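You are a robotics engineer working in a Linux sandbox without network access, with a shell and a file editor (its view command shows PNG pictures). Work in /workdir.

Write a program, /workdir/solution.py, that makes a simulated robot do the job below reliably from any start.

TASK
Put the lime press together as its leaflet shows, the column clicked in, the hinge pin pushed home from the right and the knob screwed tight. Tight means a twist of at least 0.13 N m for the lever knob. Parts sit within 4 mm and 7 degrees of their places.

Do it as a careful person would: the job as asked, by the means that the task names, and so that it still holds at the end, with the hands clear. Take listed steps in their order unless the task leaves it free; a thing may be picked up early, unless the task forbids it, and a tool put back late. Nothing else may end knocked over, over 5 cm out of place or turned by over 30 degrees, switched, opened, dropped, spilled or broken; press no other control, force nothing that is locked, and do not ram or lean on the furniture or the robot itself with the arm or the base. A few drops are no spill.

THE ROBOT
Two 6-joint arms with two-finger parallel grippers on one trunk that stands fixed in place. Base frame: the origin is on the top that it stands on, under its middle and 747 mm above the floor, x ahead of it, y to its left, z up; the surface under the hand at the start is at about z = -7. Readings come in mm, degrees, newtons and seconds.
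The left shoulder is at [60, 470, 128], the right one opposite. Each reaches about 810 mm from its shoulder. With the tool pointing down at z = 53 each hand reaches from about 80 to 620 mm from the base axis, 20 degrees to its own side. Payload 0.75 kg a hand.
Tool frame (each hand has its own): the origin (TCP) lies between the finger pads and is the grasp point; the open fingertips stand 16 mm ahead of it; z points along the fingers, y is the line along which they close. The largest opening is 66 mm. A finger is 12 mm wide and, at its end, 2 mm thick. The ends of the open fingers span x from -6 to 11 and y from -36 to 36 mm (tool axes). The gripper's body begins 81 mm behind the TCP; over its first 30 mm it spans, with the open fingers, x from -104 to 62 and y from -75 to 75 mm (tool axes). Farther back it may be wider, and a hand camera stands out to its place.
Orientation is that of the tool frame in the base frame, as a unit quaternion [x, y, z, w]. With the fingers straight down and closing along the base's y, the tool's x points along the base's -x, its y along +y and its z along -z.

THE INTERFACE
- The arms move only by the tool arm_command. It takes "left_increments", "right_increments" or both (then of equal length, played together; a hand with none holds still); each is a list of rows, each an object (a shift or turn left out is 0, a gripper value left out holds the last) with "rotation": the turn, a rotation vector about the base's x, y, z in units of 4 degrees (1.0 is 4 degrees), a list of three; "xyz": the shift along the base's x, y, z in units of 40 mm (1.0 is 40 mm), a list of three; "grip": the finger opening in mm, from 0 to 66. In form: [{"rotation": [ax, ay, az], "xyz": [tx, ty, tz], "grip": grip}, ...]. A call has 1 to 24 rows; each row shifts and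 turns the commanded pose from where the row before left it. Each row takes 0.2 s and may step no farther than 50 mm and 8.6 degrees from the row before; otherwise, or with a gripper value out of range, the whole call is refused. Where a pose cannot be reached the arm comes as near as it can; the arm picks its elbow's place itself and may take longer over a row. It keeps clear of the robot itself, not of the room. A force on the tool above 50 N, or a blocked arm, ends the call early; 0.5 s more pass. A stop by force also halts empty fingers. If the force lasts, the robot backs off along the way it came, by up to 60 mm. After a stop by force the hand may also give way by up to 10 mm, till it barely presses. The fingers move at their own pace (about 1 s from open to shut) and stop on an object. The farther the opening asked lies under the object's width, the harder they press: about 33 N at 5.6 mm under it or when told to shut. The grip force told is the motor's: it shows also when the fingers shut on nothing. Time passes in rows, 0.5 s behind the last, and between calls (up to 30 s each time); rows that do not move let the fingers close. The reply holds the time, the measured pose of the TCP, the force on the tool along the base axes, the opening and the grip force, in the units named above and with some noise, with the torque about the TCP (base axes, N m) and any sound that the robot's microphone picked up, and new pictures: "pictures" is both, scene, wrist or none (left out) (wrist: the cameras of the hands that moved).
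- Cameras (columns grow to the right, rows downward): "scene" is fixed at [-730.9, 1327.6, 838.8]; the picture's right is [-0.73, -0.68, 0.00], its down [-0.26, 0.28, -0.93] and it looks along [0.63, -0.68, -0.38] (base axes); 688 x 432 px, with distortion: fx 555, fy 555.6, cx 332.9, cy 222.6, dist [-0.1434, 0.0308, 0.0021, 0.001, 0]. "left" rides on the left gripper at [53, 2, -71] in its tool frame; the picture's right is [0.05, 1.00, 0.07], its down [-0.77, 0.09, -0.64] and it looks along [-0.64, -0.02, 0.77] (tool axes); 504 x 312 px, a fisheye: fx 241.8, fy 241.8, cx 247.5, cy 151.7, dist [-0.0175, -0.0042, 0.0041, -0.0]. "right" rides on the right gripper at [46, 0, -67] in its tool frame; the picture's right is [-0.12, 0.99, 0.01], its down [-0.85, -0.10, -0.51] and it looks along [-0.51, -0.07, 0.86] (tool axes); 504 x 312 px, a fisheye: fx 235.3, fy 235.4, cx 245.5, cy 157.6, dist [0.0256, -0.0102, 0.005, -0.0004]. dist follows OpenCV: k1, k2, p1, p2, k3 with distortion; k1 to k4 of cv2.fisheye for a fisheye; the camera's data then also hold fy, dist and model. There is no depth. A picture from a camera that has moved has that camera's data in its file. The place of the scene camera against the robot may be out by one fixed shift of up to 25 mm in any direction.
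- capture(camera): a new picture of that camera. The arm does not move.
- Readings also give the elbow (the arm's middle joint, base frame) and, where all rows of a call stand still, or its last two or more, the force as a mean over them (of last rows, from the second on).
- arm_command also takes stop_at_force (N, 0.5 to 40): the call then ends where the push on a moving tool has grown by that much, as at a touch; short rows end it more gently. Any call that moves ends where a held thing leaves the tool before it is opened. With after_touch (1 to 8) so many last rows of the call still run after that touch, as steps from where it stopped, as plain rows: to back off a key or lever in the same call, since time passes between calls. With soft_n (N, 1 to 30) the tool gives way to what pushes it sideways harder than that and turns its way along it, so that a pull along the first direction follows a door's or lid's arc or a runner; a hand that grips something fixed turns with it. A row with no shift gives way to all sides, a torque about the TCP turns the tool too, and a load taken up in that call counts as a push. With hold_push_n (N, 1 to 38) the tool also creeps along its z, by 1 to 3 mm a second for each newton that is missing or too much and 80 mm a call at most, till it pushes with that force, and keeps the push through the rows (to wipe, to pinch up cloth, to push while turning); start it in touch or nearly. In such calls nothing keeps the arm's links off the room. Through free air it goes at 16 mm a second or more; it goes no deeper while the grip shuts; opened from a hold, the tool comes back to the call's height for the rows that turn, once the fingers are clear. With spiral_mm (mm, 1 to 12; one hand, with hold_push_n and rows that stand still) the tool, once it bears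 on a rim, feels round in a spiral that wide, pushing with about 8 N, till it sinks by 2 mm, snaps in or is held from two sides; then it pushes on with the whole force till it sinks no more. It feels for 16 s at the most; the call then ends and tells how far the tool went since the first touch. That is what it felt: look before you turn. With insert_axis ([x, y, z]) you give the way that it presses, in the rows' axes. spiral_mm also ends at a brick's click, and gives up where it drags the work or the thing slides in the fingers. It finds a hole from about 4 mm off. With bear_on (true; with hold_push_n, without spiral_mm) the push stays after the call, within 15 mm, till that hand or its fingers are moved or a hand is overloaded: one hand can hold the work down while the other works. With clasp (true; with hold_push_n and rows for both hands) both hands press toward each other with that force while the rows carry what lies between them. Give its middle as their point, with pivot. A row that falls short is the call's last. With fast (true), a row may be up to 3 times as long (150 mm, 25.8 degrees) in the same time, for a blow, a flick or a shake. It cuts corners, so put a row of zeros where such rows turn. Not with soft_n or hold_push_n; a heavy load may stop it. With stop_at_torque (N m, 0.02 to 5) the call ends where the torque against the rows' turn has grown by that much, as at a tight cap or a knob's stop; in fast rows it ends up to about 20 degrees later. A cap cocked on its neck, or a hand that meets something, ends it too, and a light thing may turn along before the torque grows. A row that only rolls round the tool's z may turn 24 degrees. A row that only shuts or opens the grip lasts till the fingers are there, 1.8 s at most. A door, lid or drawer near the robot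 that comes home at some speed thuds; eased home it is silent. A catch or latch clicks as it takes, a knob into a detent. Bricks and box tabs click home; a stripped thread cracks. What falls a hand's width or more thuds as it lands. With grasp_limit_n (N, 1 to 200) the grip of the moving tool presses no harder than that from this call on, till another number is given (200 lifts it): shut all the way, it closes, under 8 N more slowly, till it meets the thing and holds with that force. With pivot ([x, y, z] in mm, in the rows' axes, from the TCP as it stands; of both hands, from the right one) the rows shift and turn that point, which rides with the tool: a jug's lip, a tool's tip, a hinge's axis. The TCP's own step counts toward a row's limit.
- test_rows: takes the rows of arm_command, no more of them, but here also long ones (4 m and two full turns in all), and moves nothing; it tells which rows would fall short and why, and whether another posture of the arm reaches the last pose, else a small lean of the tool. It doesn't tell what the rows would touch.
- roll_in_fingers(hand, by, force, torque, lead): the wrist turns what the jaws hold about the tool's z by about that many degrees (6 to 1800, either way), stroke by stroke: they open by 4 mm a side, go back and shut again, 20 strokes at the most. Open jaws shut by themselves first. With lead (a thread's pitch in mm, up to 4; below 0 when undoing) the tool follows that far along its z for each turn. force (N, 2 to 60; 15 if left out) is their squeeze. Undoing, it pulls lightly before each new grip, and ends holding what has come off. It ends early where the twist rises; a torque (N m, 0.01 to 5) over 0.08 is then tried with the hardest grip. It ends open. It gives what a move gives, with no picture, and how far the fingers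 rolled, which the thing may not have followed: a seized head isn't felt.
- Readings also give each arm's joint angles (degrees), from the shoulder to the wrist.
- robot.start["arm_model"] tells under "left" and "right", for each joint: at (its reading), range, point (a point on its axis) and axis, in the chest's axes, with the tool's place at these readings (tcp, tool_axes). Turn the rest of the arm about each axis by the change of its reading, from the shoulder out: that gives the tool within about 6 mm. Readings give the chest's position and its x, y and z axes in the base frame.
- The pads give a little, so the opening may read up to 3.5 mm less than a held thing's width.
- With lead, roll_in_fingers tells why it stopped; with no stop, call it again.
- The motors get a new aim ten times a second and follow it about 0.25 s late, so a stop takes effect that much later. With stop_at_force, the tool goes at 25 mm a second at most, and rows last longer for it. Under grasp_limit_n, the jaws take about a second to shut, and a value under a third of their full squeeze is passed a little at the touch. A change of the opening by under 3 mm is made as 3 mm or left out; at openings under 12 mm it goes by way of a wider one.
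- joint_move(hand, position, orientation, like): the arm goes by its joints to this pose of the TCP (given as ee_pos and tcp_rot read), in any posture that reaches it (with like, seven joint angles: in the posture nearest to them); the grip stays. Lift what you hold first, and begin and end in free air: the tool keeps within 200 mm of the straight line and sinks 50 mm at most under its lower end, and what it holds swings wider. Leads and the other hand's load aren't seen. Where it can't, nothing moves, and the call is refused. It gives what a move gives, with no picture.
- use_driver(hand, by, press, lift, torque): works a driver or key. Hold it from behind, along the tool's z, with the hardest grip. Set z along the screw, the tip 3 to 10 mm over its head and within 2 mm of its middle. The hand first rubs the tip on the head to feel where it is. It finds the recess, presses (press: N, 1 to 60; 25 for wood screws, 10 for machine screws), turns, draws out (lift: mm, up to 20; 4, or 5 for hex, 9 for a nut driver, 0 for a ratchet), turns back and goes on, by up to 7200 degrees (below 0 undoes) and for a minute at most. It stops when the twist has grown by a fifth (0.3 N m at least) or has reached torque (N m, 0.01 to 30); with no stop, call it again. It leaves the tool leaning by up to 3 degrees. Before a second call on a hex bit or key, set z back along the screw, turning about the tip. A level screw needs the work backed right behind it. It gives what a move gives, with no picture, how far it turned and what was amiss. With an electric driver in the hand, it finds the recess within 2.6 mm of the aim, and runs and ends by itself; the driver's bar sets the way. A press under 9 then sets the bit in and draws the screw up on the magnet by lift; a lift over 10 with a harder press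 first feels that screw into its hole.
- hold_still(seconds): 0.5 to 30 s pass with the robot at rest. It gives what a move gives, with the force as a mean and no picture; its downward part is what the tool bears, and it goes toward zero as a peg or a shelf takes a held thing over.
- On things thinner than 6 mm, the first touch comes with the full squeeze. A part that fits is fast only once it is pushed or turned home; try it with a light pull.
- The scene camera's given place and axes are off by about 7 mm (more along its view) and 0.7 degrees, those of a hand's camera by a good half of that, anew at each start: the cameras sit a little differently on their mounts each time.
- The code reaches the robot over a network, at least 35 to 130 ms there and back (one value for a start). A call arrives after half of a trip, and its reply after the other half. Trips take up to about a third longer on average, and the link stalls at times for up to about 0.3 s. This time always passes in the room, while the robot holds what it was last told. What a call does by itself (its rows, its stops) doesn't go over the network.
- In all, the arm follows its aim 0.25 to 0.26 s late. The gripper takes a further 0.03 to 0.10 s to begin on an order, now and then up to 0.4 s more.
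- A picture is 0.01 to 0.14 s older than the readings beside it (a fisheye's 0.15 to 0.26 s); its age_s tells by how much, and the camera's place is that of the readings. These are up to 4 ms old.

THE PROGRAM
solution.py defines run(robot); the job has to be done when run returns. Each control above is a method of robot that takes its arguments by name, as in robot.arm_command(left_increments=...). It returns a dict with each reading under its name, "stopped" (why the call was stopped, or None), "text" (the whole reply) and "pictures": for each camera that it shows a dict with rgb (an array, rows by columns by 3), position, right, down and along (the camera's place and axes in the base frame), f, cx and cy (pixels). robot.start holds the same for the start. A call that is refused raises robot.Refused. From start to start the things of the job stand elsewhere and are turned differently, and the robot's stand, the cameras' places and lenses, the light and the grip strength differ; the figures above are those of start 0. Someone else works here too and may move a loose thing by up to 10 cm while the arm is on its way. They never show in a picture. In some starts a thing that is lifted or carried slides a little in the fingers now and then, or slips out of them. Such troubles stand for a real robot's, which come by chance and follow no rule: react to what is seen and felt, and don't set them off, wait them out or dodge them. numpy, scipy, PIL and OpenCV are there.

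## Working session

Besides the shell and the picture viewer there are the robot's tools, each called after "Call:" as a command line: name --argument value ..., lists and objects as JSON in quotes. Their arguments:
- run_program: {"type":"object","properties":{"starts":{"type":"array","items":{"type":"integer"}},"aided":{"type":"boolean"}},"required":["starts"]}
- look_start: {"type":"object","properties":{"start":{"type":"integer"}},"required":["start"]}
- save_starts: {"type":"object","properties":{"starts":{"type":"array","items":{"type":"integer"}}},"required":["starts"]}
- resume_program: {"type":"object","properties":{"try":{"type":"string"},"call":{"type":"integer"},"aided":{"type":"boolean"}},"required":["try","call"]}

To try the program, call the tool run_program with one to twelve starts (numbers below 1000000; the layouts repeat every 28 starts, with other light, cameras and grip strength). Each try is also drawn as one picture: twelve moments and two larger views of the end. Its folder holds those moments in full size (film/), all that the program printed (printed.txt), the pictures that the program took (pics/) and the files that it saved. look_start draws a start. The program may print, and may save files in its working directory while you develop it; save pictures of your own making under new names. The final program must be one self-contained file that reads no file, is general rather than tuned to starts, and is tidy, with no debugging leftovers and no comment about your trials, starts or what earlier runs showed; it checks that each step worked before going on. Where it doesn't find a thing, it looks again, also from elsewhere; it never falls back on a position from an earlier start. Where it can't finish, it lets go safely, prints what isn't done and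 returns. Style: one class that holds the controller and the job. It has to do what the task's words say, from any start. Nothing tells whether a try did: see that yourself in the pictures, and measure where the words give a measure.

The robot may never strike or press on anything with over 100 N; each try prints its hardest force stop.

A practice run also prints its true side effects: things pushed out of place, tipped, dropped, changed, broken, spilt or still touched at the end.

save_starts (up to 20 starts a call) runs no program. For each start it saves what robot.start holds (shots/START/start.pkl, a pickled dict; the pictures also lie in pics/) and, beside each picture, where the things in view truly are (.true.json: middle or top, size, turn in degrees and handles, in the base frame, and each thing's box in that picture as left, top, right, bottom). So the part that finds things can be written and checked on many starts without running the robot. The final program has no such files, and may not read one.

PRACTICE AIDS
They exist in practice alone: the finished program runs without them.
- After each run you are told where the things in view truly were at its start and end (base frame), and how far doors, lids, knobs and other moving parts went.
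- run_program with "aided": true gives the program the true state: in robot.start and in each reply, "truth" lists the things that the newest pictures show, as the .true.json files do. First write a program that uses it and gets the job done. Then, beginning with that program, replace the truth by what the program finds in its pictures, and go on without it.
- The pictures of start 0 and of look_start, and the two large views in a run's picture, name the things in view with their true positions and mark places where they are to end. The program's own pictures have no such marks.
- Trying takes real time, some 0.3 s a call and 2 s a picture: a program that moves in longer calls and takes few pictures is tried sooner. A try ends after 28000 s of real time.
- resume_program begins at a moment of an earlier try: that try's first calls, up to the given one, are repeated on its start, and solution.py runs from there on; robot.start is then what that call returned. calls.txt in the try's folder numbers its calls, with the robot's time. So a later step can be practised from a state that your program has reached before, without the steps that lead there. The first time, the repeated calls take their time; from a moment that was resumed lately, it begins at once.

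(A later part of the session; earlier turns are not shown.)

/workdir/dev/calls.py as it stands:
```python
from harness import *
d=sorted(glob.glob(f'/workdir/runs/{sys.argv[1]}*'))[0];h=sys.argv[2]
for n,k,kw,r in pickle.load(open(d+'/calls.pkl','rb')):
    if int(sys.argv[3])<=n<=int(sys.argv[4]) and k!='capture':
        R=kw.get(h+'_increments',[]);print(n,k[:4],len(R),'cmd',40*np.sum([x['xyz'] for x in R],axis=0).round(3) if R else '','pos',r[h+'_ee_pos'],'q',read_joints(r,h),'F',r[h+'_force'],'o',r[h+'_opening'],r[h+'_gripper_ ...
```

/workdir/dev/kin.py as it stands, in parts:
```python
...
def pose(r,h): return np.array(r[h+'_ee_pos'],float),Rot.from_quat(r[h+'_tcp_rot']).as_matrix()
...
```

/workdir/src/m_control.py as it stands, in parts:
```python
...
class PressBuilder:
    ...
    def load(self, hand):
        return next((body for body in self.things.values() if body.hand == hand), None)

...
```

```bash
cd /workdir/dev; python calls.py 075_start174 right 976 1000 | cut -c1-120; python show.py 075_start174 993 993b 993c 2>&1 | tail -5; cat show.py; cat harness.py
```

```text
976 arm_ 22 cmd [  80.6  -178.88  209.28] pos [323.5, -124.9, 269.7] q [ 52.23  15.38  61.55   0.89 101.66   0.83] F [3.
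977 hold 0 cmd  pos [323.5, -124.9, 269.7] q [ 52.23  15.38  61.55   0.89 101.66   0.83] F [4.5, 5.1, 2.3] o 30.5 33.3 
979 hold 0 cmd  pos [323.5, -124.9, 269.7] q [ 52.23  15.38  61.55   0.89 101.66   0.83] F [3.7, 5.7, 1.7] o 30.5 33.3 
981 arm_ 0 cmd  pos [323.5, -125.0, 269.7] q [ 52.22  15.37  61.56   0.89 101.67   0.83] F [4.0, 5.1, 1.6] o 30.5 33.4 
982 hold 0 cmd  pos [323.5, -125.0, 269.7] q [ 52.22  15.37  61.56   0.89 101.67   0.83] F [3.3, 5.2, 1.8] o 30.5 32.7 
984 arm_ 1 cmd [-0.28 -0.4  -6.84] pos [323.4, -126.8, 263.1] q [51.9  12.52 67.04  1.3  96.3   0.03] F [6.0, 6.6, 4.1] 
985 arm_ 1 cmd [  2.08   2.92 -12.08] pos [323.5, -126.1, 258.7] q [51.89 12.46 67.99  1.4  95.38  0.03] F [2.7, 3.3, 2.
986 arm_ 1 cmd [ 0.84  0.36 -2.84] pos [323.7, -125.4, 256.1] q [51.92 12.51 68.43  1.41 94.89  0.04] F [1.8, 3.1, 2.6] 
987 hold 0 cmd  pos [323.7, -125.4, 256.1] q [51.92 12.51 68.43  1.41 94.89  0.04] F [2.5, 3.2, 3.7] o 30.5 33.2 
989 hold 0 cmd  pos [323.7, -125.4, 256.1] q [51.92 12.51 68.43  1.41 94.89  0.04] F [1.5, 2.5, 3.2] o 30.5 32.5 
991 arm_ 0 cmd  pos [323.7, -125.4, 256.0] q [51.92 12.49 68.48  1.41 94.86  0.04] F [1.3, 1.7, 2.7] o 30.5 33.0 
992 hold 0 cmd  pos [323.7, -125.4, 256.0] q [51.92 12.49 68.48  1.41 94.86  0.04] F [1.8, 3.2, 2.6] o 30.5 32.9 
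994 arm_ 3 cmd [-2.6  25.36  1.16] pos [321.5, -101.8, 256.1] q [54.08 17.27 61.47  1.23 97.99  1.73] F [-3.8, -5.7, -4.
995 arm_ 1 cmd [ 0.72  4.2  -1.36] pos [321.6, -98.2, 254.8] q [54.49 17.95 60.69  0.87 98.1   2.11] F [-2.6, -5.3, -2.5
996 arm_ 1 cmd [-1.96 -2.52  5.04] pos [322.1, -97.0, 253.1] q [54.51 17.99 60.97  0.9  97.58  2.12] F [4.2, 6.3, 3.3] o
997 arm_ 1 cmd [-0.36 -1.32 -0.04] pos [321.8, -96.2, 251.5] q [54.51 17.96 61.32  1.1  97.14  2.13] F [5.3, 7.8, 2.9] o
998 arm_ 1 cmd [ 0.48 -2.   -1.64] pos [320.9, -99.1, 250.1] q [54.35 17.28 62.62  1.21 96.61  1.94] F [5.4, 7.8, 3.6] o
999 arm_ 1 cmd [ 2.72  4.4  -8.36] pos [322.5, -98.7, 250.1] q [54.36 17.3  62.6   0.87 96.3   1.93] F [0.9, -0.4, 1.8] 
1000 arm_ 1 cmd [-1.84  0.76 -1.6 ] pos [322.4, -97.8, 247.7] q [54.46 17.74 62.38  0.81 96.56  2.03] F [-3.3, -5.4, -2.
"""show.py RUN call[b..][n][:zoomhalf] ... : overlays of saved measurements (n = no marks); zoom centres on the nose, with c on the middle"""
from harness import *
d=sorted(glob.glob(f'/workdir/runs/{sys.argv[1]}*'))[0];ims=[];zoom=any(':' in a for a in sys.argv[2:])
for a in sys.argv[2:]:
    a,_,z=a.partition(':');n=int(a.rstrip('nbc'));c,V,sp,_,poses=shot(f'{d}/v/m{n:04d}'+'b'*a.count('b')+'.pkl');B=[body_of(press_shape(tuple(c.done),c.scale) if k=='press' else c.shape(k),p) for k,p in zip(sp,poses)];k0=list(sp)[0]
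    for v,p in zip(V,poses[len(sp):]): v.pose=p
    for v in V:
        im=overlay(v,B,*((apply(B[0].pose,B[0].shape.middle if 'c' in a else c.scale*np.array(NOSES.get(k0,(0,0,0)))),float(z),330) if z else (None,None,504)),blockers=[b for k,b in c.things.items() if k not in sp and not('press' in sp and k in c.done)]+c.hands(),draw='n' not in a);cv2.putText(im,f'{n} {v.hand}',(4,14),0,.5,(255,255,255));ims.append(im)
cv2.imwrite('/tmp/a.png',mont(ims,min(len(ims),(3 if len(ims) in(5,6) else 4) if zoom else 2 if len(ims) in(2,4) else 3)))
"""Development wrapper: counts calls, logs them, saves states and fits."""
import lib,traceback
from lib import *
BUDGET=[2000]
class Spy:
    def __init__(s,r,n=0): s.r=r;s.start=r.start;s.Refused=r.Refused;s.n=n;s.log=[];s.truth={}
    def __getattr__(s,k):
        def f(**kw):
            if len(s.log)>=BUDGET[0] or os.path.exists('/workdir/dev/STOP'): raise KeyError('budget')
            rep=getattr(s.r,k)(**kw);s.n+=1;s.log.append((s.n,k,kw,{a:b for a,b in rep.items() if a not in('pictures','text') and (a!='truth' or k=='capture')}))
            for t in rep.get('truth') or []: s.truth[NAMES.get(t['name'],t['name'])]=t
            if rep.get('stopped'): say(s.n,'STOPPED',rep['stopped'])
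            if rep.get('heard'): say(s.n,'HEARD',rep['heard'])
            return rep
        return f
_out=None
def say(*a):
    global _out
    if _out is None: _out=open('log.txt','a')
    print(*[np.round(x,2) if isinstance(x,(float,np.ndarray)) else x for x in a],file=_out,flush=True)
def raw(v): return Record(**{**{k:x for k,x in vars(v).items() if k not in('image','clear')},'rgb':os.getcwd()+f'/v/{v.n}.png'})
class Dev(PressBuilder):
    def __init__(s,robot,state=None):
        if robot: os.makedirs('v',exist_ok=True);lib.print=lambda *a:(say(s.robot.n,'!!',*a))
        if state is None: super().__init__(Spy(robot))
        else: s.restore(pickle.load(open(state,'rb')) if isinstance(state,str) else state);s.robot=Spy(robot,s.n) if robot else None;s.reply=robot.start if robot else s.last
    def state(s):
        d={k:x for k,x in vars(s).items() if k not in('robot','reply','things','shots','fitted','quiet')}
        d['things']={n:Record(**{**vars(b),'shape':None}) for n,b in s.things.items()};d['n']=s.robot.n;d['truth']=s.robot.truth;d['last']={a:b for a,b in s.reply.items() if a not in('pictures','truth')};return pickle.loads(pickle.dumps(d))
    def restore(s,d):
        s.failed_grips=[];s.refuted=[];s.knob_on_stud=False;s.stopped=None;s.posts=[];s.clicked="column" in d["done"];vars(s).update(d)
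        for n,b in s.things.items(): b.shape=s.shape(n)
    def save(s,tag): pickle.dump(s.state(),open(f'state_{tag}.pkl','wb'));say('==',tag,'call',s.robot.n,'t',s.reply['time'],'cpu',round(time.process_time()))
    def look(s,h):
        v=super().look(h);v.n=s.robot.n;cv2.imwrite(f'v/{v.n}.png',v.rgb[...,::-1]);pickle.dump(raw(v),open(f'v/{v.n}.pkl','wb'));return v
    def measure(s,views,spreads,*a,**k):
        keep=lib.fit;got=[];lib.fit=lambda *x:got.extend(keep(*x))
        try: B=super().measure(views,spreads,*a,**k)
        finally: lib.fit=keep
        if s.robot:
            s.shots.append((views,spreads,a,B,got))
            if not s.quiet: s.note(s.state(),*s.shots.pop())
        return B
    shots=[];quiet=False
    def note(s,st,views,spreads,a,B,got,tag=''):
        f=f'v/m{s.robot.n:04d}'
        while os.path.exists(f+'.pkl'): f+='b'
        pickle.dump((st,[raw(v) for v in views],spreads,a,[b.pose for b in B]+[v.pose for v in got]),open(f+'.pkl','wb'))
        ch=lambda n,b:to_six(inverse(b.about)@b.pose@inverse(st['things']['base' if n=='press' else n].pose)@b.about).round(1)
        say(s.robot.n,'m'+tag,*[f'{n} s{b.support:.2f}/{b.seen:.0f} {ch(n,b)}' for n,b in zip(spreads,B)])
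    def confirm(s,views,name,*a,**k):
        if not s.robot: return super().confirm(views,name,*a,**k)
        st=s.state();s.quiet=True;s.shots=[]
        try: r=super().confirm(views,name,*a,**k)
        finally: s.quiet=False
        P=s.things['base' if name=='press' else name].pose
        s.note(st,*max(s.shots,key=lambda x:x[3][0].support+np.allclose(x[3][0].pose,P)),str(len(s.shots))+('' if r else 'NO'));s.shots=[];return r
    def advance(s,hand,goal,*a,**k):
        n=s.robot.n;r=super().advance(hand,goal,*a,**k);e=step_between(s.tool(hand),goal);say(s.robot.n,f'adv {r:.1f} n{s.robot.n-n}',e[:3].round(1),f'r{norm(e[3:]):.1f} F',np.round(s.reply[hand+'_force']).astype(int));return r
    def set_grip(s,hand,*a,**k):
        r=super().set_grip(hand,*a,**k);a[0]<1 and say(s.robot.n,'grip',s.opening(hand),s.reply[hand+'_gripper_force']);return r
    def explore(s):
        super().explore();say('scale',s.scale,'table',s.table,*[f'{n[:3]}{b.support*100:.0f}' for n,b in s.things.items()]);s.save('survey')
    def site_for_press(s):
        r=super().site_for_press();say('site',r.path[-1][:2,3],heading(r.path[-1][:2,0]),r.blocking,len(r.path),r.cost);return r
    def grasp(s,n,w,*a):
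        say(s.robot.n,'# grasp',n,w.hand,f'c{w.cost:.1f}',to_six(w.grip.tool).round());s.save(f'{s.robot.n}');super().grasp(n,w,*a)
    def fit_part(s,n): s.save(f'{n}_{s.robot.n}');super().fit_part(n);say(s.robot.n,'## fitted',n,s.robot.n)
    def line_up(s,n): s.save(f'{n}_taken_{s.robot.n}');super().line_up(n);s.save(f'{n}_lined_{s.robot.n}')
    def take_stock(s,n): s.save(f'stock_{s.robot.n}');super().take_stock(n)
    def drive_pin(s):
        h=s.things['pin'].hand;o=OTHER[h];k=len(s.robot.log);way=s.way_in('pin');f=s.reply;B=s.things['base'].pose
        say(s.robot.n,'drive',np.array(s.off_seat('pin')),'lever',(step_between(B@s.in_press('pin'),s.seat('pin'))[:3]@B[:3,:3]).round(1))
        try: super().drive_pin()
        finally:
            R=[r for n,_,kw,r in s.robot.log[k:]];w=lambda r,a:(np.array(r[a+'_ee_pos'])-f[a+'_ee_pos'])@way
            say(s.robot.n,'drove',*[f"{w(r,h)-w(r,o):.0f}/{-way@r[h+'_force']:.0f},{way@r[o+'_force']:.0f}" for r in R[:-10][::-max(3,len(R)//12)][::-1]],f'b{w(R[-2],o):.0f}')
    def stroke(s,*a): r=super().stroke(*a);say(s.robot.n,'stroke',np.array(r));return r
def guarded(c,f):
    try: f()
    except Exception: say('!! CRASH','\n'.join(l[:160] for l in traceback.format_exc(-4).split('\n')[1:] if l.strip(' ^~')))
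    c.save('end');pickle.dump(c.robot.log,open('calls.pkl','wb'))
def view(v,e):
    if isinstance(v,str): v=pickle.load(open(v,'rb'))
    if isinstance(v.rgb,str): v.rgb=cv2.imread(v.rgb)[...,::-1].copy()
    return prepare(v,e)
def shot(path):
    st,V,spreads,a,poses=pickle.load(open(path,'rb'));c=Dev(None,st);return c,[view(v,c.errors) for v in V],spreads,a,poses
def survey_views(run):
    d=f'/workdir/runs/{run}';c=Dev(None,d+'/state_survey.pkl');N=sorted(int(os.path.basename(f)[:-4]) for f in glob.glob(d+'/v/[0-9]*.pkl'))
    return c,[view(f'{d}/v/{n}.pkl',c.errors) for n in N if n<=c.n][-17:]
def begin(robot):
    """the saved state among those named in dev/arg that suits the moment resumed"""
    best=None
    for pat in open('/workdir/dev/arg').read().split():
        for f in glob.glob('/workdir/runs/'+pat):
            x=pickle.load(open(f,'rb'));st=x if isinstance(x,dict) else x[0]
            e=sum(norm(np.subtract(st['last'][h+'_ee_pos'],robot.start[h+'_ee_pos'])) for h in HANDS)+abs(st['last']['time']-robot.start['time'])/50-len(f)/1e4
            if best is None or e<best[0]: best=e,f,x,st
    e,f,x,st=best;BUDGET[0]=min(BUDGET[0],400);c=Dev(robot,st);c.robot.truth=st['truth'];say('from',f[14:],e)
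    if not isinstance(x,dict):
        for k,p in zip(x[2],x[4]): c.adopt(k,p)
    return c
```

```bash
cd /workdir/dev; ls ../runs/075_start174/v/m099*; python show.py 075_start174 993b 993bb; cat ../src/d_fit.py
```

```text
../runs/075_start174/v/m0993.pkl
../runs/075_start174/v/m0993b.pkl
../runs/075_start174/v/m0993bb.pkl

# ---------------------------------------------------------------- fitting shapes to pictures

# How far the true edge of a part may lie from that of its shape.
SHAPE_SLOP = 0.25


def channels(rgb):
    """The smoothed picture with its greenness as a fourth channel."""
    image = cv2.GaussianBlur(rgb.astype(np.float32), (0, 0), 0.7)
    return np.dstack([image, 150 * (image[..., 1] - image[..., 0]) / (image[..., 1] + image[..., 0] + 30)])


def body_of(shape, pose, spread=None, about=None, hand=None):
    """A shape at a pose.  With a spread (three shifts and turns in the frame about) a fit may move it."""
    about = shift(*apply(pose, shape.middle)) if about is None else about
    return Record(shape=shape, pose=pose, spread=spread, about=about, hand=hand, support=0.0, seen=0.0)


def visible_edges(view, body, bodies):
    """The body's edge points that show in a view, with their pixels and normals there."""
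    eye = view.pose[:3, 3]
    local, normal, weight, tone, keep = contours(body.shape, apply(inverse(body.pose), eye))
    world = apply(body.pose, local)
    spots = project(view, world)
    shown = sample(view.clear, spots[None], cv2.INTER_NEAREST)[0] > 0 if len(spots) else np.zeros(0, bool)
    for other in bodies:
        if other is not body:
            middle = apply(other.pose, other.shape.middle) - eye
            near = np.flatnonzero(shown & (norm(np.cross(unit(world - eye), middle)) < other.shape.radius))
            if len(near):
                back = inverse(other.pose)
                lifted = world[near] + 1.5 * unit(eye - world[near])
                shown[near] = ~hidden(other.shape.faces, apply(back, eye), apply(back, lifted))
    across = project(view, apply(body.pose, local + 0.1 * normal)) - spots
    coil = project(view, apply(body.pose, local + body.shape.marks["pitch"][keep, None] * UP)) - spots
    coil *= ((norm(coil) > 4) & tone.any(axis=1))[:, None]
    zoom = view.lens.focal[0] / norm(world[shown] - eye)
    return Record(view=view, body=body, local=local[shown], spots=spots[shown], across=unit(across[shown]),
                  weight=np.minimum(weight[shown] * zoom / 4, 1.5), tone=tone[shown], slop=SHAPE_SLOP * zoom,
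                  coil=coil[shown])


def find_steps(edges, reach):
    """Adds the steps in colour that cross each edge point's normal: their offsets and how plain they are."""
    offsets = np.arange(-reach - 1, reach + 1.1, 0.5)
    across, aside = edges.across[:, None], (edges.across @ [[0, 1], [-1, 0]])[:, None]
    line = edges.spots[:, None] + offsets[:, None] * across
    rows = [sample(edges.view.image, line + k * aside, cv2.INTER_CUBIC) for k in (-1.5, 0, 1.5)]
    if edges.coil.any():
        # The outline of a coil is where the picture turns from even to ribbed.
        turns = [sample(edges.view.image, line + k * edges.coil[:, None]) for k in np.linspace(-2, 1, 22)]
        ribs = np.min([norm(np.ptp(turns[first:first + 8], axis=0)) for first in (0, 7, 14)], axis=0)
        ribs = 20 * np.log(ribs + 3 * edges.view.grain)[..., None] * edges.tone[:, None]
        rows = np.where(edges.coil.any(axis=1)[:, None, None], ribs, rows)
    mean = sum(rows) / 3
    step = mean[:, :-2] - mean[:, 2:]
    slope = norm(step)
    suits = 0.4 + 0.6 * np.clip(2 * dot(unit(step[:, 1:-1]), edges.tone[:, None]), -0.5, 1)
    suits[~edges.tone.any(axis=1)] = 1
    skew = norm(rows[2] - rows[0])[:, 2:-2] / 3
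    before, peak, after = slope[:, :-2], slope[:, 1:-1], slope[:, 2:]
    plain = (peak > before) * (peak >= after) * peak ** 2 / (peak ** 2 + edges.view.grain ** 2)
    plain *= (peak ** 2 / (peak ** 2 + 2 * skew ** 2 + 1e-6)) ** 2
    plain *= suits ** 2 * peak / (ndimage.maximum_filter1d(suits * peak, 13, axis=1) + 1e-6)
    place = offsets[2:-2] + 0.25 * np.clip((after - before) / (2 * peak - before - after + 1e-6), -1, 1)
    best = np.argsort(-plain, axis=1)[:, :6]
    edges.place, edges.plain = (np.take_along_axis(x, best, axis=1) for x in (place, plain))


def pull_of(edges, blur):
    """World points, their pixel gradients, how far the picture's steps pull them, and how surely."""
    world = apply(edges.body.pose, edges.local)
    spots = project(edges.view, world[None] + 0.1 * np.eye(4, 3)[:, None])
    slope = dot(spots[:3] - spots[3], edges.across).T / 0.1
    miss = edges.place - dot(spots[3] - edges.spots, edges.across)[:, None]
    share = edges.plain * np.exp(-0.5 * miss ** 2 / (blur ** 2 + edges.slop[:, None] ** 2))
    total = share.sum(axis=1)
    return world, slope, dot(share ** 2, miss) / (dot(share, share) + 1e-12), total / (total + 0.15)


def twist_rows(world, slope, frame):
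    axes = frame[:3, :3]
    return np.c_[slope @ axes, np.radians(np.cross(world - frame[:3, 3], slope) @ axes)]


def gather_edges(views, bodies, blockers, reach):
    found = [visible_edges(view, body, [*bodies, *blockers]) for view in views for body in bodies]
    found = [edges for edges in found if len(edges.spots) > 3]
    for edges in found:
        find_steps(edges, reach)
    return found


def fit(views, bodies, blockers=(), blurs=(4, 2, 1), leader=None):
    """Moves the bodies that have a spread onto the edges in the views, and rates how well all are borne out.

    Each view may be a little off, except against what its own hand holds.  With a leader, things are placed
    as that hand sees them.
    """
    wobble = {hand: np.repeat((0.4, 0.08), 3) * (1 if leader is None else 0.1 if hand == leader else 3)
              for hand in HANDS}
    views = [Record(**{**vars(view), "about": view.pose, "spread": wobble[view.hand]}) for view in views]
    free = [body for body in bodies if body.spread is not None] + views
    starts = [item.pose for item in free]
    slot = {id(item): slice(6 * k, 6 * k + 6) for k, item in enumerate(free)}
    prior = np.concatenate([item.spread for item in free]) ** -2.0
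    state, found = np.zeros(len(prior)), []
    for blur in blurs:
        found = gather_edges(views, bodies, blockers, 2 + 2.5 * blur)
        for softness in blur * np.array([1, 1, 0.85, 0.7, 0.6]):
            normal, drive = np.diag(prior), -prior * state
            for edges in found:
                world, slope, miss, sure = pull_of(edges, softness)
                rows = np.zeros((len(world), len(state)))
                if edges.body.spread is not None:
                    rows[:, slot[id(edges.body)]] = twist_rows(world, slope, edges.body.about)
                if edges.body.hand != edges.view.hand:
                    rows[:, slot[id(edges.view)]] = -twist_rows(world, slope, edges.view.about)
                weighted = rows.T * (edges.weight * sure / ((0.7 + 0.3 * softness) ** 2 + edges.slop ** 2))
                normal, drive = normal + weighted @ rows, drive + weighted @ miss
            state += np.linalg.solve(normal, drive)
            for item, start in zip(free, starts):
                item.pose = item.about @ from_six(state[slot[id(item)]]) @ inverse(item.about) @ start
    for body in bodies:
        own = [edges for edges in found if edges.body is body]
        body.seen = sum(edges.weight.sum() for edges in own)
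        body.support = sum(edges.weight @ pull_of(edges, 0.6)[3] for edges in own) / (body.seen + 3)
    return views
```

View /tmp/a.png

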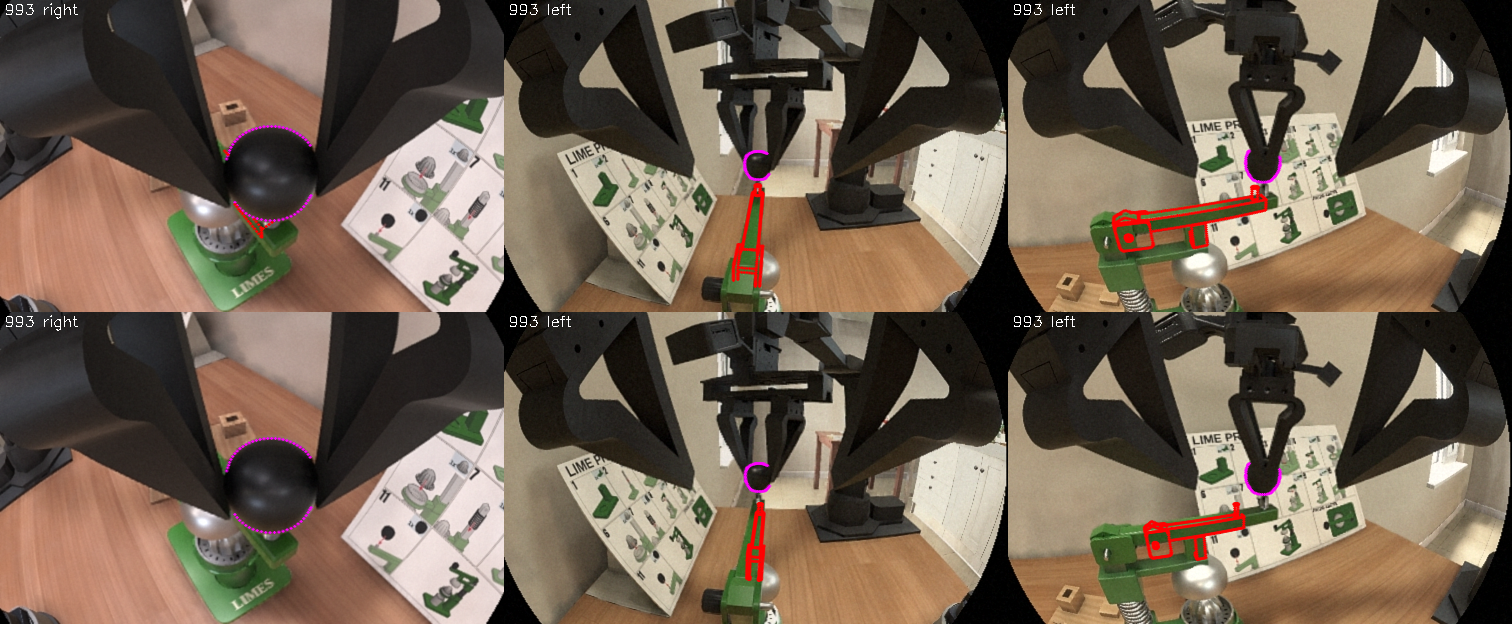

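```bash
cd /workdir/dev; grep -n -A8 "^def inverse" ../src/a_geometry.py; cat > /tmp/t.py <<'E'
from harness import *
for run in ('075_start174','075_start173','075_start166'):
    out=[]
    for f in sorted(glob.glob(f'/workdir/runs/{run}/v/m*.pkl')):
        st,V,sp,a,poses=pickle.load(open(f,'rb'))
        if 'lever' in sp and 'lever' in st['done']: out.append(f"{f[-10:-4]}:{np.linalg.det(st['things']['lever'].pose[:3,:3])-1:.0e}")
    print(run,*out)
    print({n:f"{np.linalg.det(b.pose[:3,:3])-1:.0e}" for n,b in st['things'].items()})
E
PYTHONPATH=. python /tmp/t.py
```

```text
52:def inverse(pose):
53-    return pose_of(-pose[:3, 3] @ pose[:3, :3], pose[:3, :3].T)
54-
55-
56-def apply(pose, points):
57-    return np.asarray(points) @ pose[:3, :3].T + pose[:3, 3]
58-
59-
60-def step_between(a, b):Traceback (most recent call last):
  File "/tmp/t.py", line 1, in <module>
    from harness import *
  File "/workdir/dev/harness.py", line 2, in <module>
    import lib,traceback
  File "/workdir/dev/lib.py", line 5, in <module>
    _src=''.join(open(_f).read() for _f in sorted(glob.glob('/workdir/src/*.py')));linecache.cache['SRC']=(len(_src),None,_src.splitlines(True),'SRC');exec(compile(_src,'SRC','exec'))
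                                                                                                                                                       ~~~~^^^^^^^^^^^^^^^^^^^^^^^^^^^^
  File "SRC", line 12, in <module>
    import cv2
ModuleNotFoundError: No module named 'cv2'
```

```bash
cd /workdir/dev; cp /tmp/t.py t60.py; python t60.py
```

```text
075_start174 /m0816:-8e-06 m0827b:-2e-05 0827bb:-7e-05 /m0836:-2e-04 /m0849:-6e-04 /m0918:-2e-03 /m0933:-6e-03 /m0948:-2e-02 /m0983:-5e-02 m0993b:-1e-01 0993bb:-4e-01 /m1037:-7e-01 /m1214:-2e-05 /m1412:-8e-05 /m1611:-3e-04 /m1813:-8e-04
{'base': '-3e-06', 'holder': '-3e-06', 'head': '-3e-06', 'leaflet': '0e+00', 'rack': '3e-08', 'column': '-3e-06', 'lever': '-2e-03', 'cup': '-3e-06', 'funnel': '-3e-06', 'cone': '-3e-06', 'spring': '-3e-06', 'pin': '-5e-02', 'knob': '-4e-08'}
075_start173 /m0703:6e-15 m0713b:2e-14 0713bb:5e-14 /m0722:2e-13 /m0732:5e-13 /m0800:1e-12 /m0815:4e-12 /m0846:1e-11 m0856b:4e-11 0856bb:1e-10 m1062b:4e-10 m1075b:1e-09 /m1084:3e-09
{'base': '2e-15', 'holder': '2e-15', 'head': '2e-15', 'leaflet': '-5e-08', 'rack': '2e-08', 'column': '2e-15', 'lever': '1e-08', 'cup': '2e-15', 'funnel': '2e-15', 'cone': '2e-15', 'spring': '2e-15', 'pin': '1e-11', 'knob': '1e-08'}
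075_start166 /m0904:1e-15 m0915b:3e-15 0915bb:1e-14 /m0923:3e-14 /m0932:1e-13 /m1066:3e-13 /m1103:9e-13 m1116b:3e-12 1116bb:8e-12 m1311b:2e-11 m1322b:7e-11 /m1331:2e-10
{'base': '7e-16', 'holder': '7e-16', 'head': '7e-16', 'leaflet': '-5e-08', 'rack': '8e-15', 'column': '7e-16', 'lever': '6e-10', 'cup': '7e-16', 'funnel': '7e-16', 'cone': '7e-16', 'spring': '7e-16', 'pin': '9e-13', 'knob': '6e-10'}
```

```bash
cd /workdir/dev; cat ed.py; sed -n 1,30p ../src/a_geometry.py; H=60 ./lg 074_start152 930 1000 | cut -c1-200
```

```text
def sub(f,a,b,n=1):
    f='/workdir/src/'+f;s=open(f).read();assert a in s,(f,a);assert n!=1 or s.count(a)==1,('many',a);open(f,'w').write(s.replace(a,b))
def between(f,a,b,new):
    f='/workdir/src/'+f;s=open(f).read();i=s.index(a);j=s.index(b,i+1) if b else len(s);open(f,'w').write(s[:i]+new+s[j:])
def redef(f,new):
    """replace the def whose name starts new"""
    import re
    new=new.strip('\n');head=re.search(r'^( *)def (\w+)\(',new,re.M);ind=head.group(1)
    f='/workdir/src/'+f;L=open(f).read().split('\n');i=next(k for k,l in enumerate(L) if l.startswith(head.group(0)))
    j=next((k for k in range(i+1,len(L)) if L[k].strip() and len(L[k])-len(L[k].lstrip())<=len(ind)),len(L))
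    while not L[j-1].strip(): j-=1
    open(f,'w').write('\n'.join(L[:i]+new.split('\n')+L[j:]))
"""Puts the lime press together with two arms and their hand cameras.

The arms first calibrate themselves from a survey of the table.  Parts are found and measured by
fitting the edges of their shapes to the pictures, also while they are held.  Lengths are in mm and
angles in degrees; a pose is a 4 x 4 matrix.
"""
import functools
import itertools
import math
from types import SimpleNamespace as Record

import cv2
import numpy as np
from scipy import ndimage, sparse
from scipy.sparse.csgraph import dijkstra
from scipy.spatial import ConvexHull, KDTree
from scipy.spatial.transform import Rotation

# ---------------------------------------------------------------- poses


def shift(x=0.0, y=0.0, z=0.0):
    pose = np.eye(4)
    pose[:3, 3] = x, y, z
    return pose


def turn(axis, angle):
    i, j = {"x": (1, 2), "y": (2, 0), "z": (0, 1)}[axis]
    pose = np.eye(4)
935 adv 4.2 n11 [0 -.3 -4] r0.5 F [2 4 5]
938 adv .3 n2 [.1 0 .3] r0.3 F [-4 -8 -6]
946 m11 head s0.57/368 [-.2 -.1 -.6 .3 -10.4 -.7]
946 m head s0.57/380 [.1 0 0 0 -.2 -.1] press s0.58/511 [-2.1 .4 .2 -.1 .1 -1.6]
946 m head s0.48/372 [-.3 0 -.3 0 .9 .2] column s0.48/88 [-.6 -3.8 -.4 .4 0 .1]
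948 adv .9 n2 [-2 -1.2 -.8] r0.3 F [-4 -9 -6]
953 adv 12.1 n5 [-.3 .6 -12] r0.5 F [4 8 10]
954 STOPPED stopped in row 2 (right hand): it sank and bears again, or is held from two sides; the commanded pose is now the measured one
963 m2 head s0.61/315 [-3 -.1 -.8 -.1 -12.5 1]
963 m head s0.60/316 [0 0 .1 0 0 -.1] press s0.57/499 [.5 -.5 -.6 0 -.1 .3]
963 m head s0.53/320 [-.1 0 -.1 0 .2 .1] column s0.49/85 [-.3 .2 -.3 .4 0 .1]
963 !! Trying again, as the right arm can't reach its place.
967 !! Trying again, as the right arm can't reach its place.
971 !! Trying again, as the right arm can't reach its place.
973 !! Trying again, as the right arm can't reach its place.
978 adv -.2 n4 [.6 .6 -.2] r0.2 F [-5 -9 -6]
983 m1 head s0.65/209 [-.1 0 .1 0 -.1 -.1]
987 adv -.1 n4 [.5 1.1 -.1] r0.5 F [-3 -3 0]
991 adv 9.1 n4 [-.6 -1.8 -9.1] r0.6 F [-2 -2 21]
997 m1 head s0.71/225 [.3 -.2 0 -.1 -.3 -.1]
```

```bash
cd /workdir; sed -n 90,330p src/m_control.py
```

```text
            if self.stopped:
                self.aim[hand], self.lead[hand] = read_joints(self.reply, hand), -JOINT_SAG
                return self.stopped
        return None

    def rows(self, hand, aims):
        """Takes the aim through these postures, and returns the rows that do so."""
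        rows = []
        for aim in aims:
            step = step_between(forward(hand, self.aim[hand]), forward(hand, aim))
            rows.append({"xyz": (step[:3] / 40).tolist(), "rotation": (step[3:] / 4).tolist()})
            self.slack[hand] = np.clip(self.slack[hand] + aim - self.aim[hand], -JOINT_PLAY, JOINT_PLAY)
            self.aim[hand] = aim
        return rows

    def travel(self, hand, goal, grip=None):
        """Takes the arm to a posture on a path that keeps clear of everything."""
        if goal is None:
            raise RuntimeError(f"the {hand} arm can't reach its place")
        if joint_distance(self.joints(hand), goal) < 15 and grip is None:
            return
        cloud, load = self.obstacles(hand), self.load(hand)
        opening = max(self.opening(hand), grip or 0)

        def room(q):
            own = arm_room(hand, q, opening, cloud, self.table)
            return min(own, part_room(load.shape, forward(hand, q) @ load.grip, cloud, self.table)) if load else own

        start = self.joints(hand)
        route = find_route(hand, start, goal, room, 26) or find_route(hand, start, goal, room, 14)
        if not route:
            raise RuntimeError(f"the {hand} arm has no free path")
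        aims = [q - self.errors[ERROR_SLOT[hand]][:6] - JOINT_SAG for q in route]
        aims[0] = self.aim[hand] = np.clip(self.aim[hand], aims[0] - JOINT_PLAY - 0.6, aims[0] + JOINT_PLAY + 0.6)
        if self.command(hand, paced(hand, aims, 36 if load else 47) + aims[-1:], grip):
            raise RuntimeError(f"the {hand} arm was stopped: {self.stopped}")
        self.note_lead(hand)

    def park(self, hand):
        self.travel(hand, PARKED[hand])

    def nudge(self, hand, tool, pace=10.0, press=0.0):
        """Shifts the aim by as much as the tool lies off this pose, and by the press, taking up the joints' play."""
        posture = joints_for(hand, tool)
        if posture is None:
            raise RuntimeError(f"the {hand} arm can't reach its place")
        change = posture - self.joints(hand) + press
        take_up = (np.sign(change) * JOINT_PLAY - self.slack[hand]) * np.minimum(np.abs(change) / 0.15, 0.8)
        start = self.aim[hand] + take_up
        return self.command(hand, paced(hand, [start, start + change], pace))

    def pressing(self, hand, force, point):
        """The change of aim that makes the soft arm press with this force at the point."""
        wrench = np.r_[np.degrees(force), np.cross(point - self.tool(hand)[:3, 3], force)] / 1000
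        return wrench @ jacobian(hand, self.joints(hand)) / JOINT_STIFFNESS

    def glide(self, hand, goal):
        """Moves the tool straight to near the goal."""
        here = self.tool(hand)
        step = step_between(here, goal)
        for share in np.linspace(0, 1, int(2 + norm(step[:3]) / 50))[1:]:
            if self.nudge(hand, stepped(here, share * step), 14):
                raise RuntimeError(f"the {hand} arm was stopped: {self.stopped}")

    def advance(self, hand, goal, way, point=None, step=3.0, patience=6.0, steer=1.0):
        """Feeds the tool along the way to the goal, and steers the point that it carries onto its line.

        Gives up when the aim has run ahead by the patience, in mm.  Returns how far short of the goal it ended.
        """
        offset = np.eye(4) if point is None else shift(*apply(inverse(self.tool(hand)), point))
        lag = 0.0
        while True:
            here = self.tool(hand) @ offset
            miss = step_between(here, goal @ offset)
            left = miss[:3] @ way
            if left < 1 or lag > patience or (lag and -way @ self.reply[hand + "_force"] > 15):
                return left
            ahead, aside = min(step, 0.7 * left + 0.4), miss[:3] - left * way
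            wish = np.r_[ahead * way + steer * aside * np.clip(norm(aside), 0.5, 0.9),
                         miss[3:] * np.clip(norm(miss[3:]), 0.6, 0.9)]
            if self.nudge(hand, stepped(here, wish) @ inverse(offset)):
                return left
            went = ((self.tool(hand) @ offset)[:3, 3] - here[:3, 3]) @ way
            lag = max(lag + ahead - 1.6 * max(went, 0), 0.0)

    def feel_round(self, hand, way):
        """Lets the tool seek a hole in a spiral."""
        if not self.command(hand, [self.aim[hand]] * 2, hold_push_n=3, spiral_mm=3, insert_axis=way.tolist()):
            self.aim[hand] = read_joints(self.reply, hand) + self.lead[hand]
        self.relax(hand)

    def relax(self, hand):
        """Takes the aim back to where the arm is, so that it no longer presses on anything."""
        self.command(hand, paced(hand, [self.aim[hand], read_joints(self.reply, hand) + self.lead[hand]], 12))
        self.slack[hand] = np.zeros(6)

    def note_lead(self, hand):
        """Notes how far the aim leads the arm while that touches nothing."""
        self.lead[hand] = self.aim[hand] - self.slack[hand] - read_joints(self.reply, hand)

    def wait(self, seconds):
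        self.take_reply(self.robot.hold_still(seconds=seconds))

    def set_grip(self, hand, opening, **options):
        self.command(hand, [self.aim[hand]] * 3, opening, **options)
```

```bash
cd /workdir/dev; H=70 ./lg 074_start152 860 935 | cut -c1-200; ls ../runs/074_start152/ | grep -i -e stock -e head; H=30 ./lg 074_start152 997 1100 | cut -c1-200; grep -n -A32 "^def joints_for" ../src/a_geometry.py
```

```text
865 m1 head s0.65/382 [0 0 .3 -.1 -.6 -.2]
865 m head s0.66/383 [0 0 -.1 -.1 .1 0] press s0.58/551 [-1 .5 -.1 0 0 -.5]
865 m head s0.58/386 [-.2 -.1 .5 .4 -.4 -.1] column s0.43/83 [-.9 .8 .1 .1 0 0]
866 adv -.1 n1 [-.4 -2.5 1.7] r2.5 F [-5 -7 -6]
874 adv 9.3 n8 [.7 .4 -9.2] r0.3 F [0 1 0]
877 adv -.8 n2 [-.1 .1 -.8] r0.1 F [-4 -6 -7]
885 m1 head s0.66/400 [.1 0 -.2 -.2 .5 .4]
885 m head s0.65/400 [.1 0 -.1 -.1 .1 0] press s0.55/505 [-.3 .3 0 0 0 .1]
885 m head s0.57/405 [-.2 -.1 .3 .2 -.1 0] column s0.46/72 [-.8 1 .3 0 -.1 -.1]
886 adv -.3 n1 [.7 .8 .1] r0.3 F [-4 -7 -5]
892 adv 10.6 n6 [-.3 .7 -10.5] r0.3 F [-2 -4 5]
893 STOPPED stopped in row 2 (right hand): it sank and bears again, or is held from two sides; the commanded pose is now the measured one
902 m2 head s0.64/395 [.1 0 -1 -.2 -12.1 -.1]
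902 m head s0.64/393 [.1 .1 -.2 -.1 .2 0] press s0.56/529 [0 .3 -.1 0 0 -.2]
902 m head s0.57/396 [-.1 -.1 .3 .3 -.4 0] column s0.43/76 [-1.6 1 -.2 0 -.1 -.1]
911 adv 7.5 n9 [-.8 1.2 -7.5] r0.2 F [-1 -3 6]
915 adv -.8 n3 [.4 -1.1 -.8] r0.5 F [-4 -7 -6]
923 m11 head s0.60/388 [.2 .3 -1.1 -.4 -4.2 -.1]
923 m head s0.59/388 [.1 0 0 0 -.1 -.1] press s0.56/494 [-.1 0 .4 -.1 .1 .1]
923 m head s0.53/390 [-.1 0 -.3 0 .4 .2] column s0.47/74 [-.5 1.4 -.1 .1 -.1 .1]
924 adv .6 n1 [1.3 -2.5 -.3] r0.5 F [-4 -10 -6]
935 adv 4.2 n11 [0 -.3 -4] r0.5 F [2 4 5]
state_head_1032.pkl
state_head_775.pkl
state_head_lined_1065.pkl
state_head_lined_810.pkl
state_head_taken_1046.pkl
state_head_taken_790.pkl
state_stock_108.pkl
state_stock_109.pkl
state_stock_151.pkl
state_stock_963.pkl
state_stock_967.pkl
state_stock_971.pkl
state_stock_973.pkl
997 m1 head s0.71/225 [.3 -.2 0 -.1 -.3 -.1]
1007 m3 press s0.59/915 [-2.3 -3.2 -1.3 .2 -.2 -.4]
1032 m1 head s0.72/359 [.4 .7 .5 -.3 -.1 -.1]
1032 # grasp head right c0.3 [44 0 35 -177 0 31]
1036 m1 head s0.69/182 [.7 -.5 -.1 .3 .5 -.1]
1042 adv .5 n5 [-.5 -.2 -.6] r0.4 F [0 0 2]
1043 grip 16.6 30.8
1046 m1 head s0.67/168 [.2 -.4 -.8 -.1 .3 .1]
1050 m1 head s0.68/169 [.3 0 -.1 .1 -.1 -.1]
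1055 m2 press s0.57/242 [.3 -1.2 -.3 0 0 0]
1058 adv -.7 n2 [.8 -1 .7] r0.1 F [6 6 0]
1065 m1 head s0.66/361 [.1 0 .1 0 -.2 0]
1065 m head s0.66/361 [0 0 0 0 0 0] press s0.58/554 [3 4.7 1 0 0 0]
1065 m head s0.66/361 [.1 0 -.1 0 0 0] column s0.40/140 [-4.8 -.3 0 0 -.6 .3]
1078 adv 12.1 n13 [-.2 .2 -12] r0.4 F [2 -2 8]
1083 adv -1.1 n4 [1.1 -1 -1] r0.2 F [-3 -4 -4]
1091 m1 head s0.64/371 [-.6 .4 .3 -.3 -.7 0]
1091 m head s0.64/365 [0 0 0 0 0 0] press s0.60/509 [-.3 .7 .5 0 0 0]
1091 m head s0.56/372 [0 0 0 0 0 0] column s0.52/93 [-1 .3 .2 0 -.1 .3]
1094 adv -2.5 n3 [.5 -1 2.6] r0.4 F [6 6 0]
1100 adv 10.8 n6 [.5 .5 -10.8] r0.2 F [-3 -3 6]
126:def joints_for(hand, tool, margin=0.0):
127-    """Joint angles with the elbow up and the wrist bent down, or None out of reach."""
128-    x, y, z = (tool[:3, 3] - tool[:3, 2] * HAND_LENGTH - SHOULDER[hand]).tolist()
129-    reach, upper = math.hypot(x, y, z), math.hypot(*UPPER_ARM)
130-    if not 100 < reach < upper + FOREARM - 1 - max(margin, 0):
131-        return None
132-    crank, waist = math.atan2(UPPER_ARM[0], UPPER_ARM[2]), math.atan2(y, x)
133-    lift = math.acos((upper ** 2 + reach ** 2 - FOREARM ** 2) / (2 * upper * reach))
134-    shoulder = math.atan2(math.hypot(x, y), z) - lift - crank
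135-    elbow = crank + math.acos((reach ** 2 - upper ** 2 - FOREARM ** 2) / (2 * upper * FOREARM))
136-    a, b, c, d = math.cos(waist), math.sin(waist), math.cos(shoulder + elbow), math.sin(shoulder + elbow)
137-    rest = np.dot([(a * c, b * c, -d), (-b, a, 0), (a * d, b * d, c)], tool[:3, :3]).tolist()
138-    q = np.degrees((waist, shoulder, elbow, math.atan2(rest[1][2], rest[0][2]),
139-                    math.atan2(math.hypot(*rest[2][:2]), rest[2][2]), math.atan2(rest[2][1], -rest[2][0])))
140-    return q if min(np.minimum(q - JOINT_LOW, JOINT_HIGH - q).tolist()) > margin else None
141-
142-
143-def wrist_radius(q):
144-    """How far the wrist is from the waist's axis, near which the arm can't be steered."""
145-    shoulder, forearm = math.radians(q[1]), math.radians(q[1] + q[2])
146-    return UPPER_ARM[0] * math.cos(shoulder) + UPPER_ARM[2] * math.sin(shoulder) + FOREARM * math.sin(forearm)
147-
148-
149-def read_tool(reply, hand):
150-    return pose_of(reply[hand + "_ee_pos"], Rotation.from_quat(reply[hand + "_tcp_rot"]).as_matrix())
151-
152-
153-def read_joints(reply, hand):
154-    """The joint readings, made finer with the help of the tool's reading."""
155-    q = np.delete(reply[hand + "_joint angles"], 2) * JOINT_SIGN[hand]
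156-    weight = np.repeat([10.0, 20.0], 3)
157-    miss = step_between(forward(hand, q), read_tool(reply, hand))
158-    system = np.vstack([jacobian(hand, q) * weight[:, None], 25 * np.eye(6)])
```

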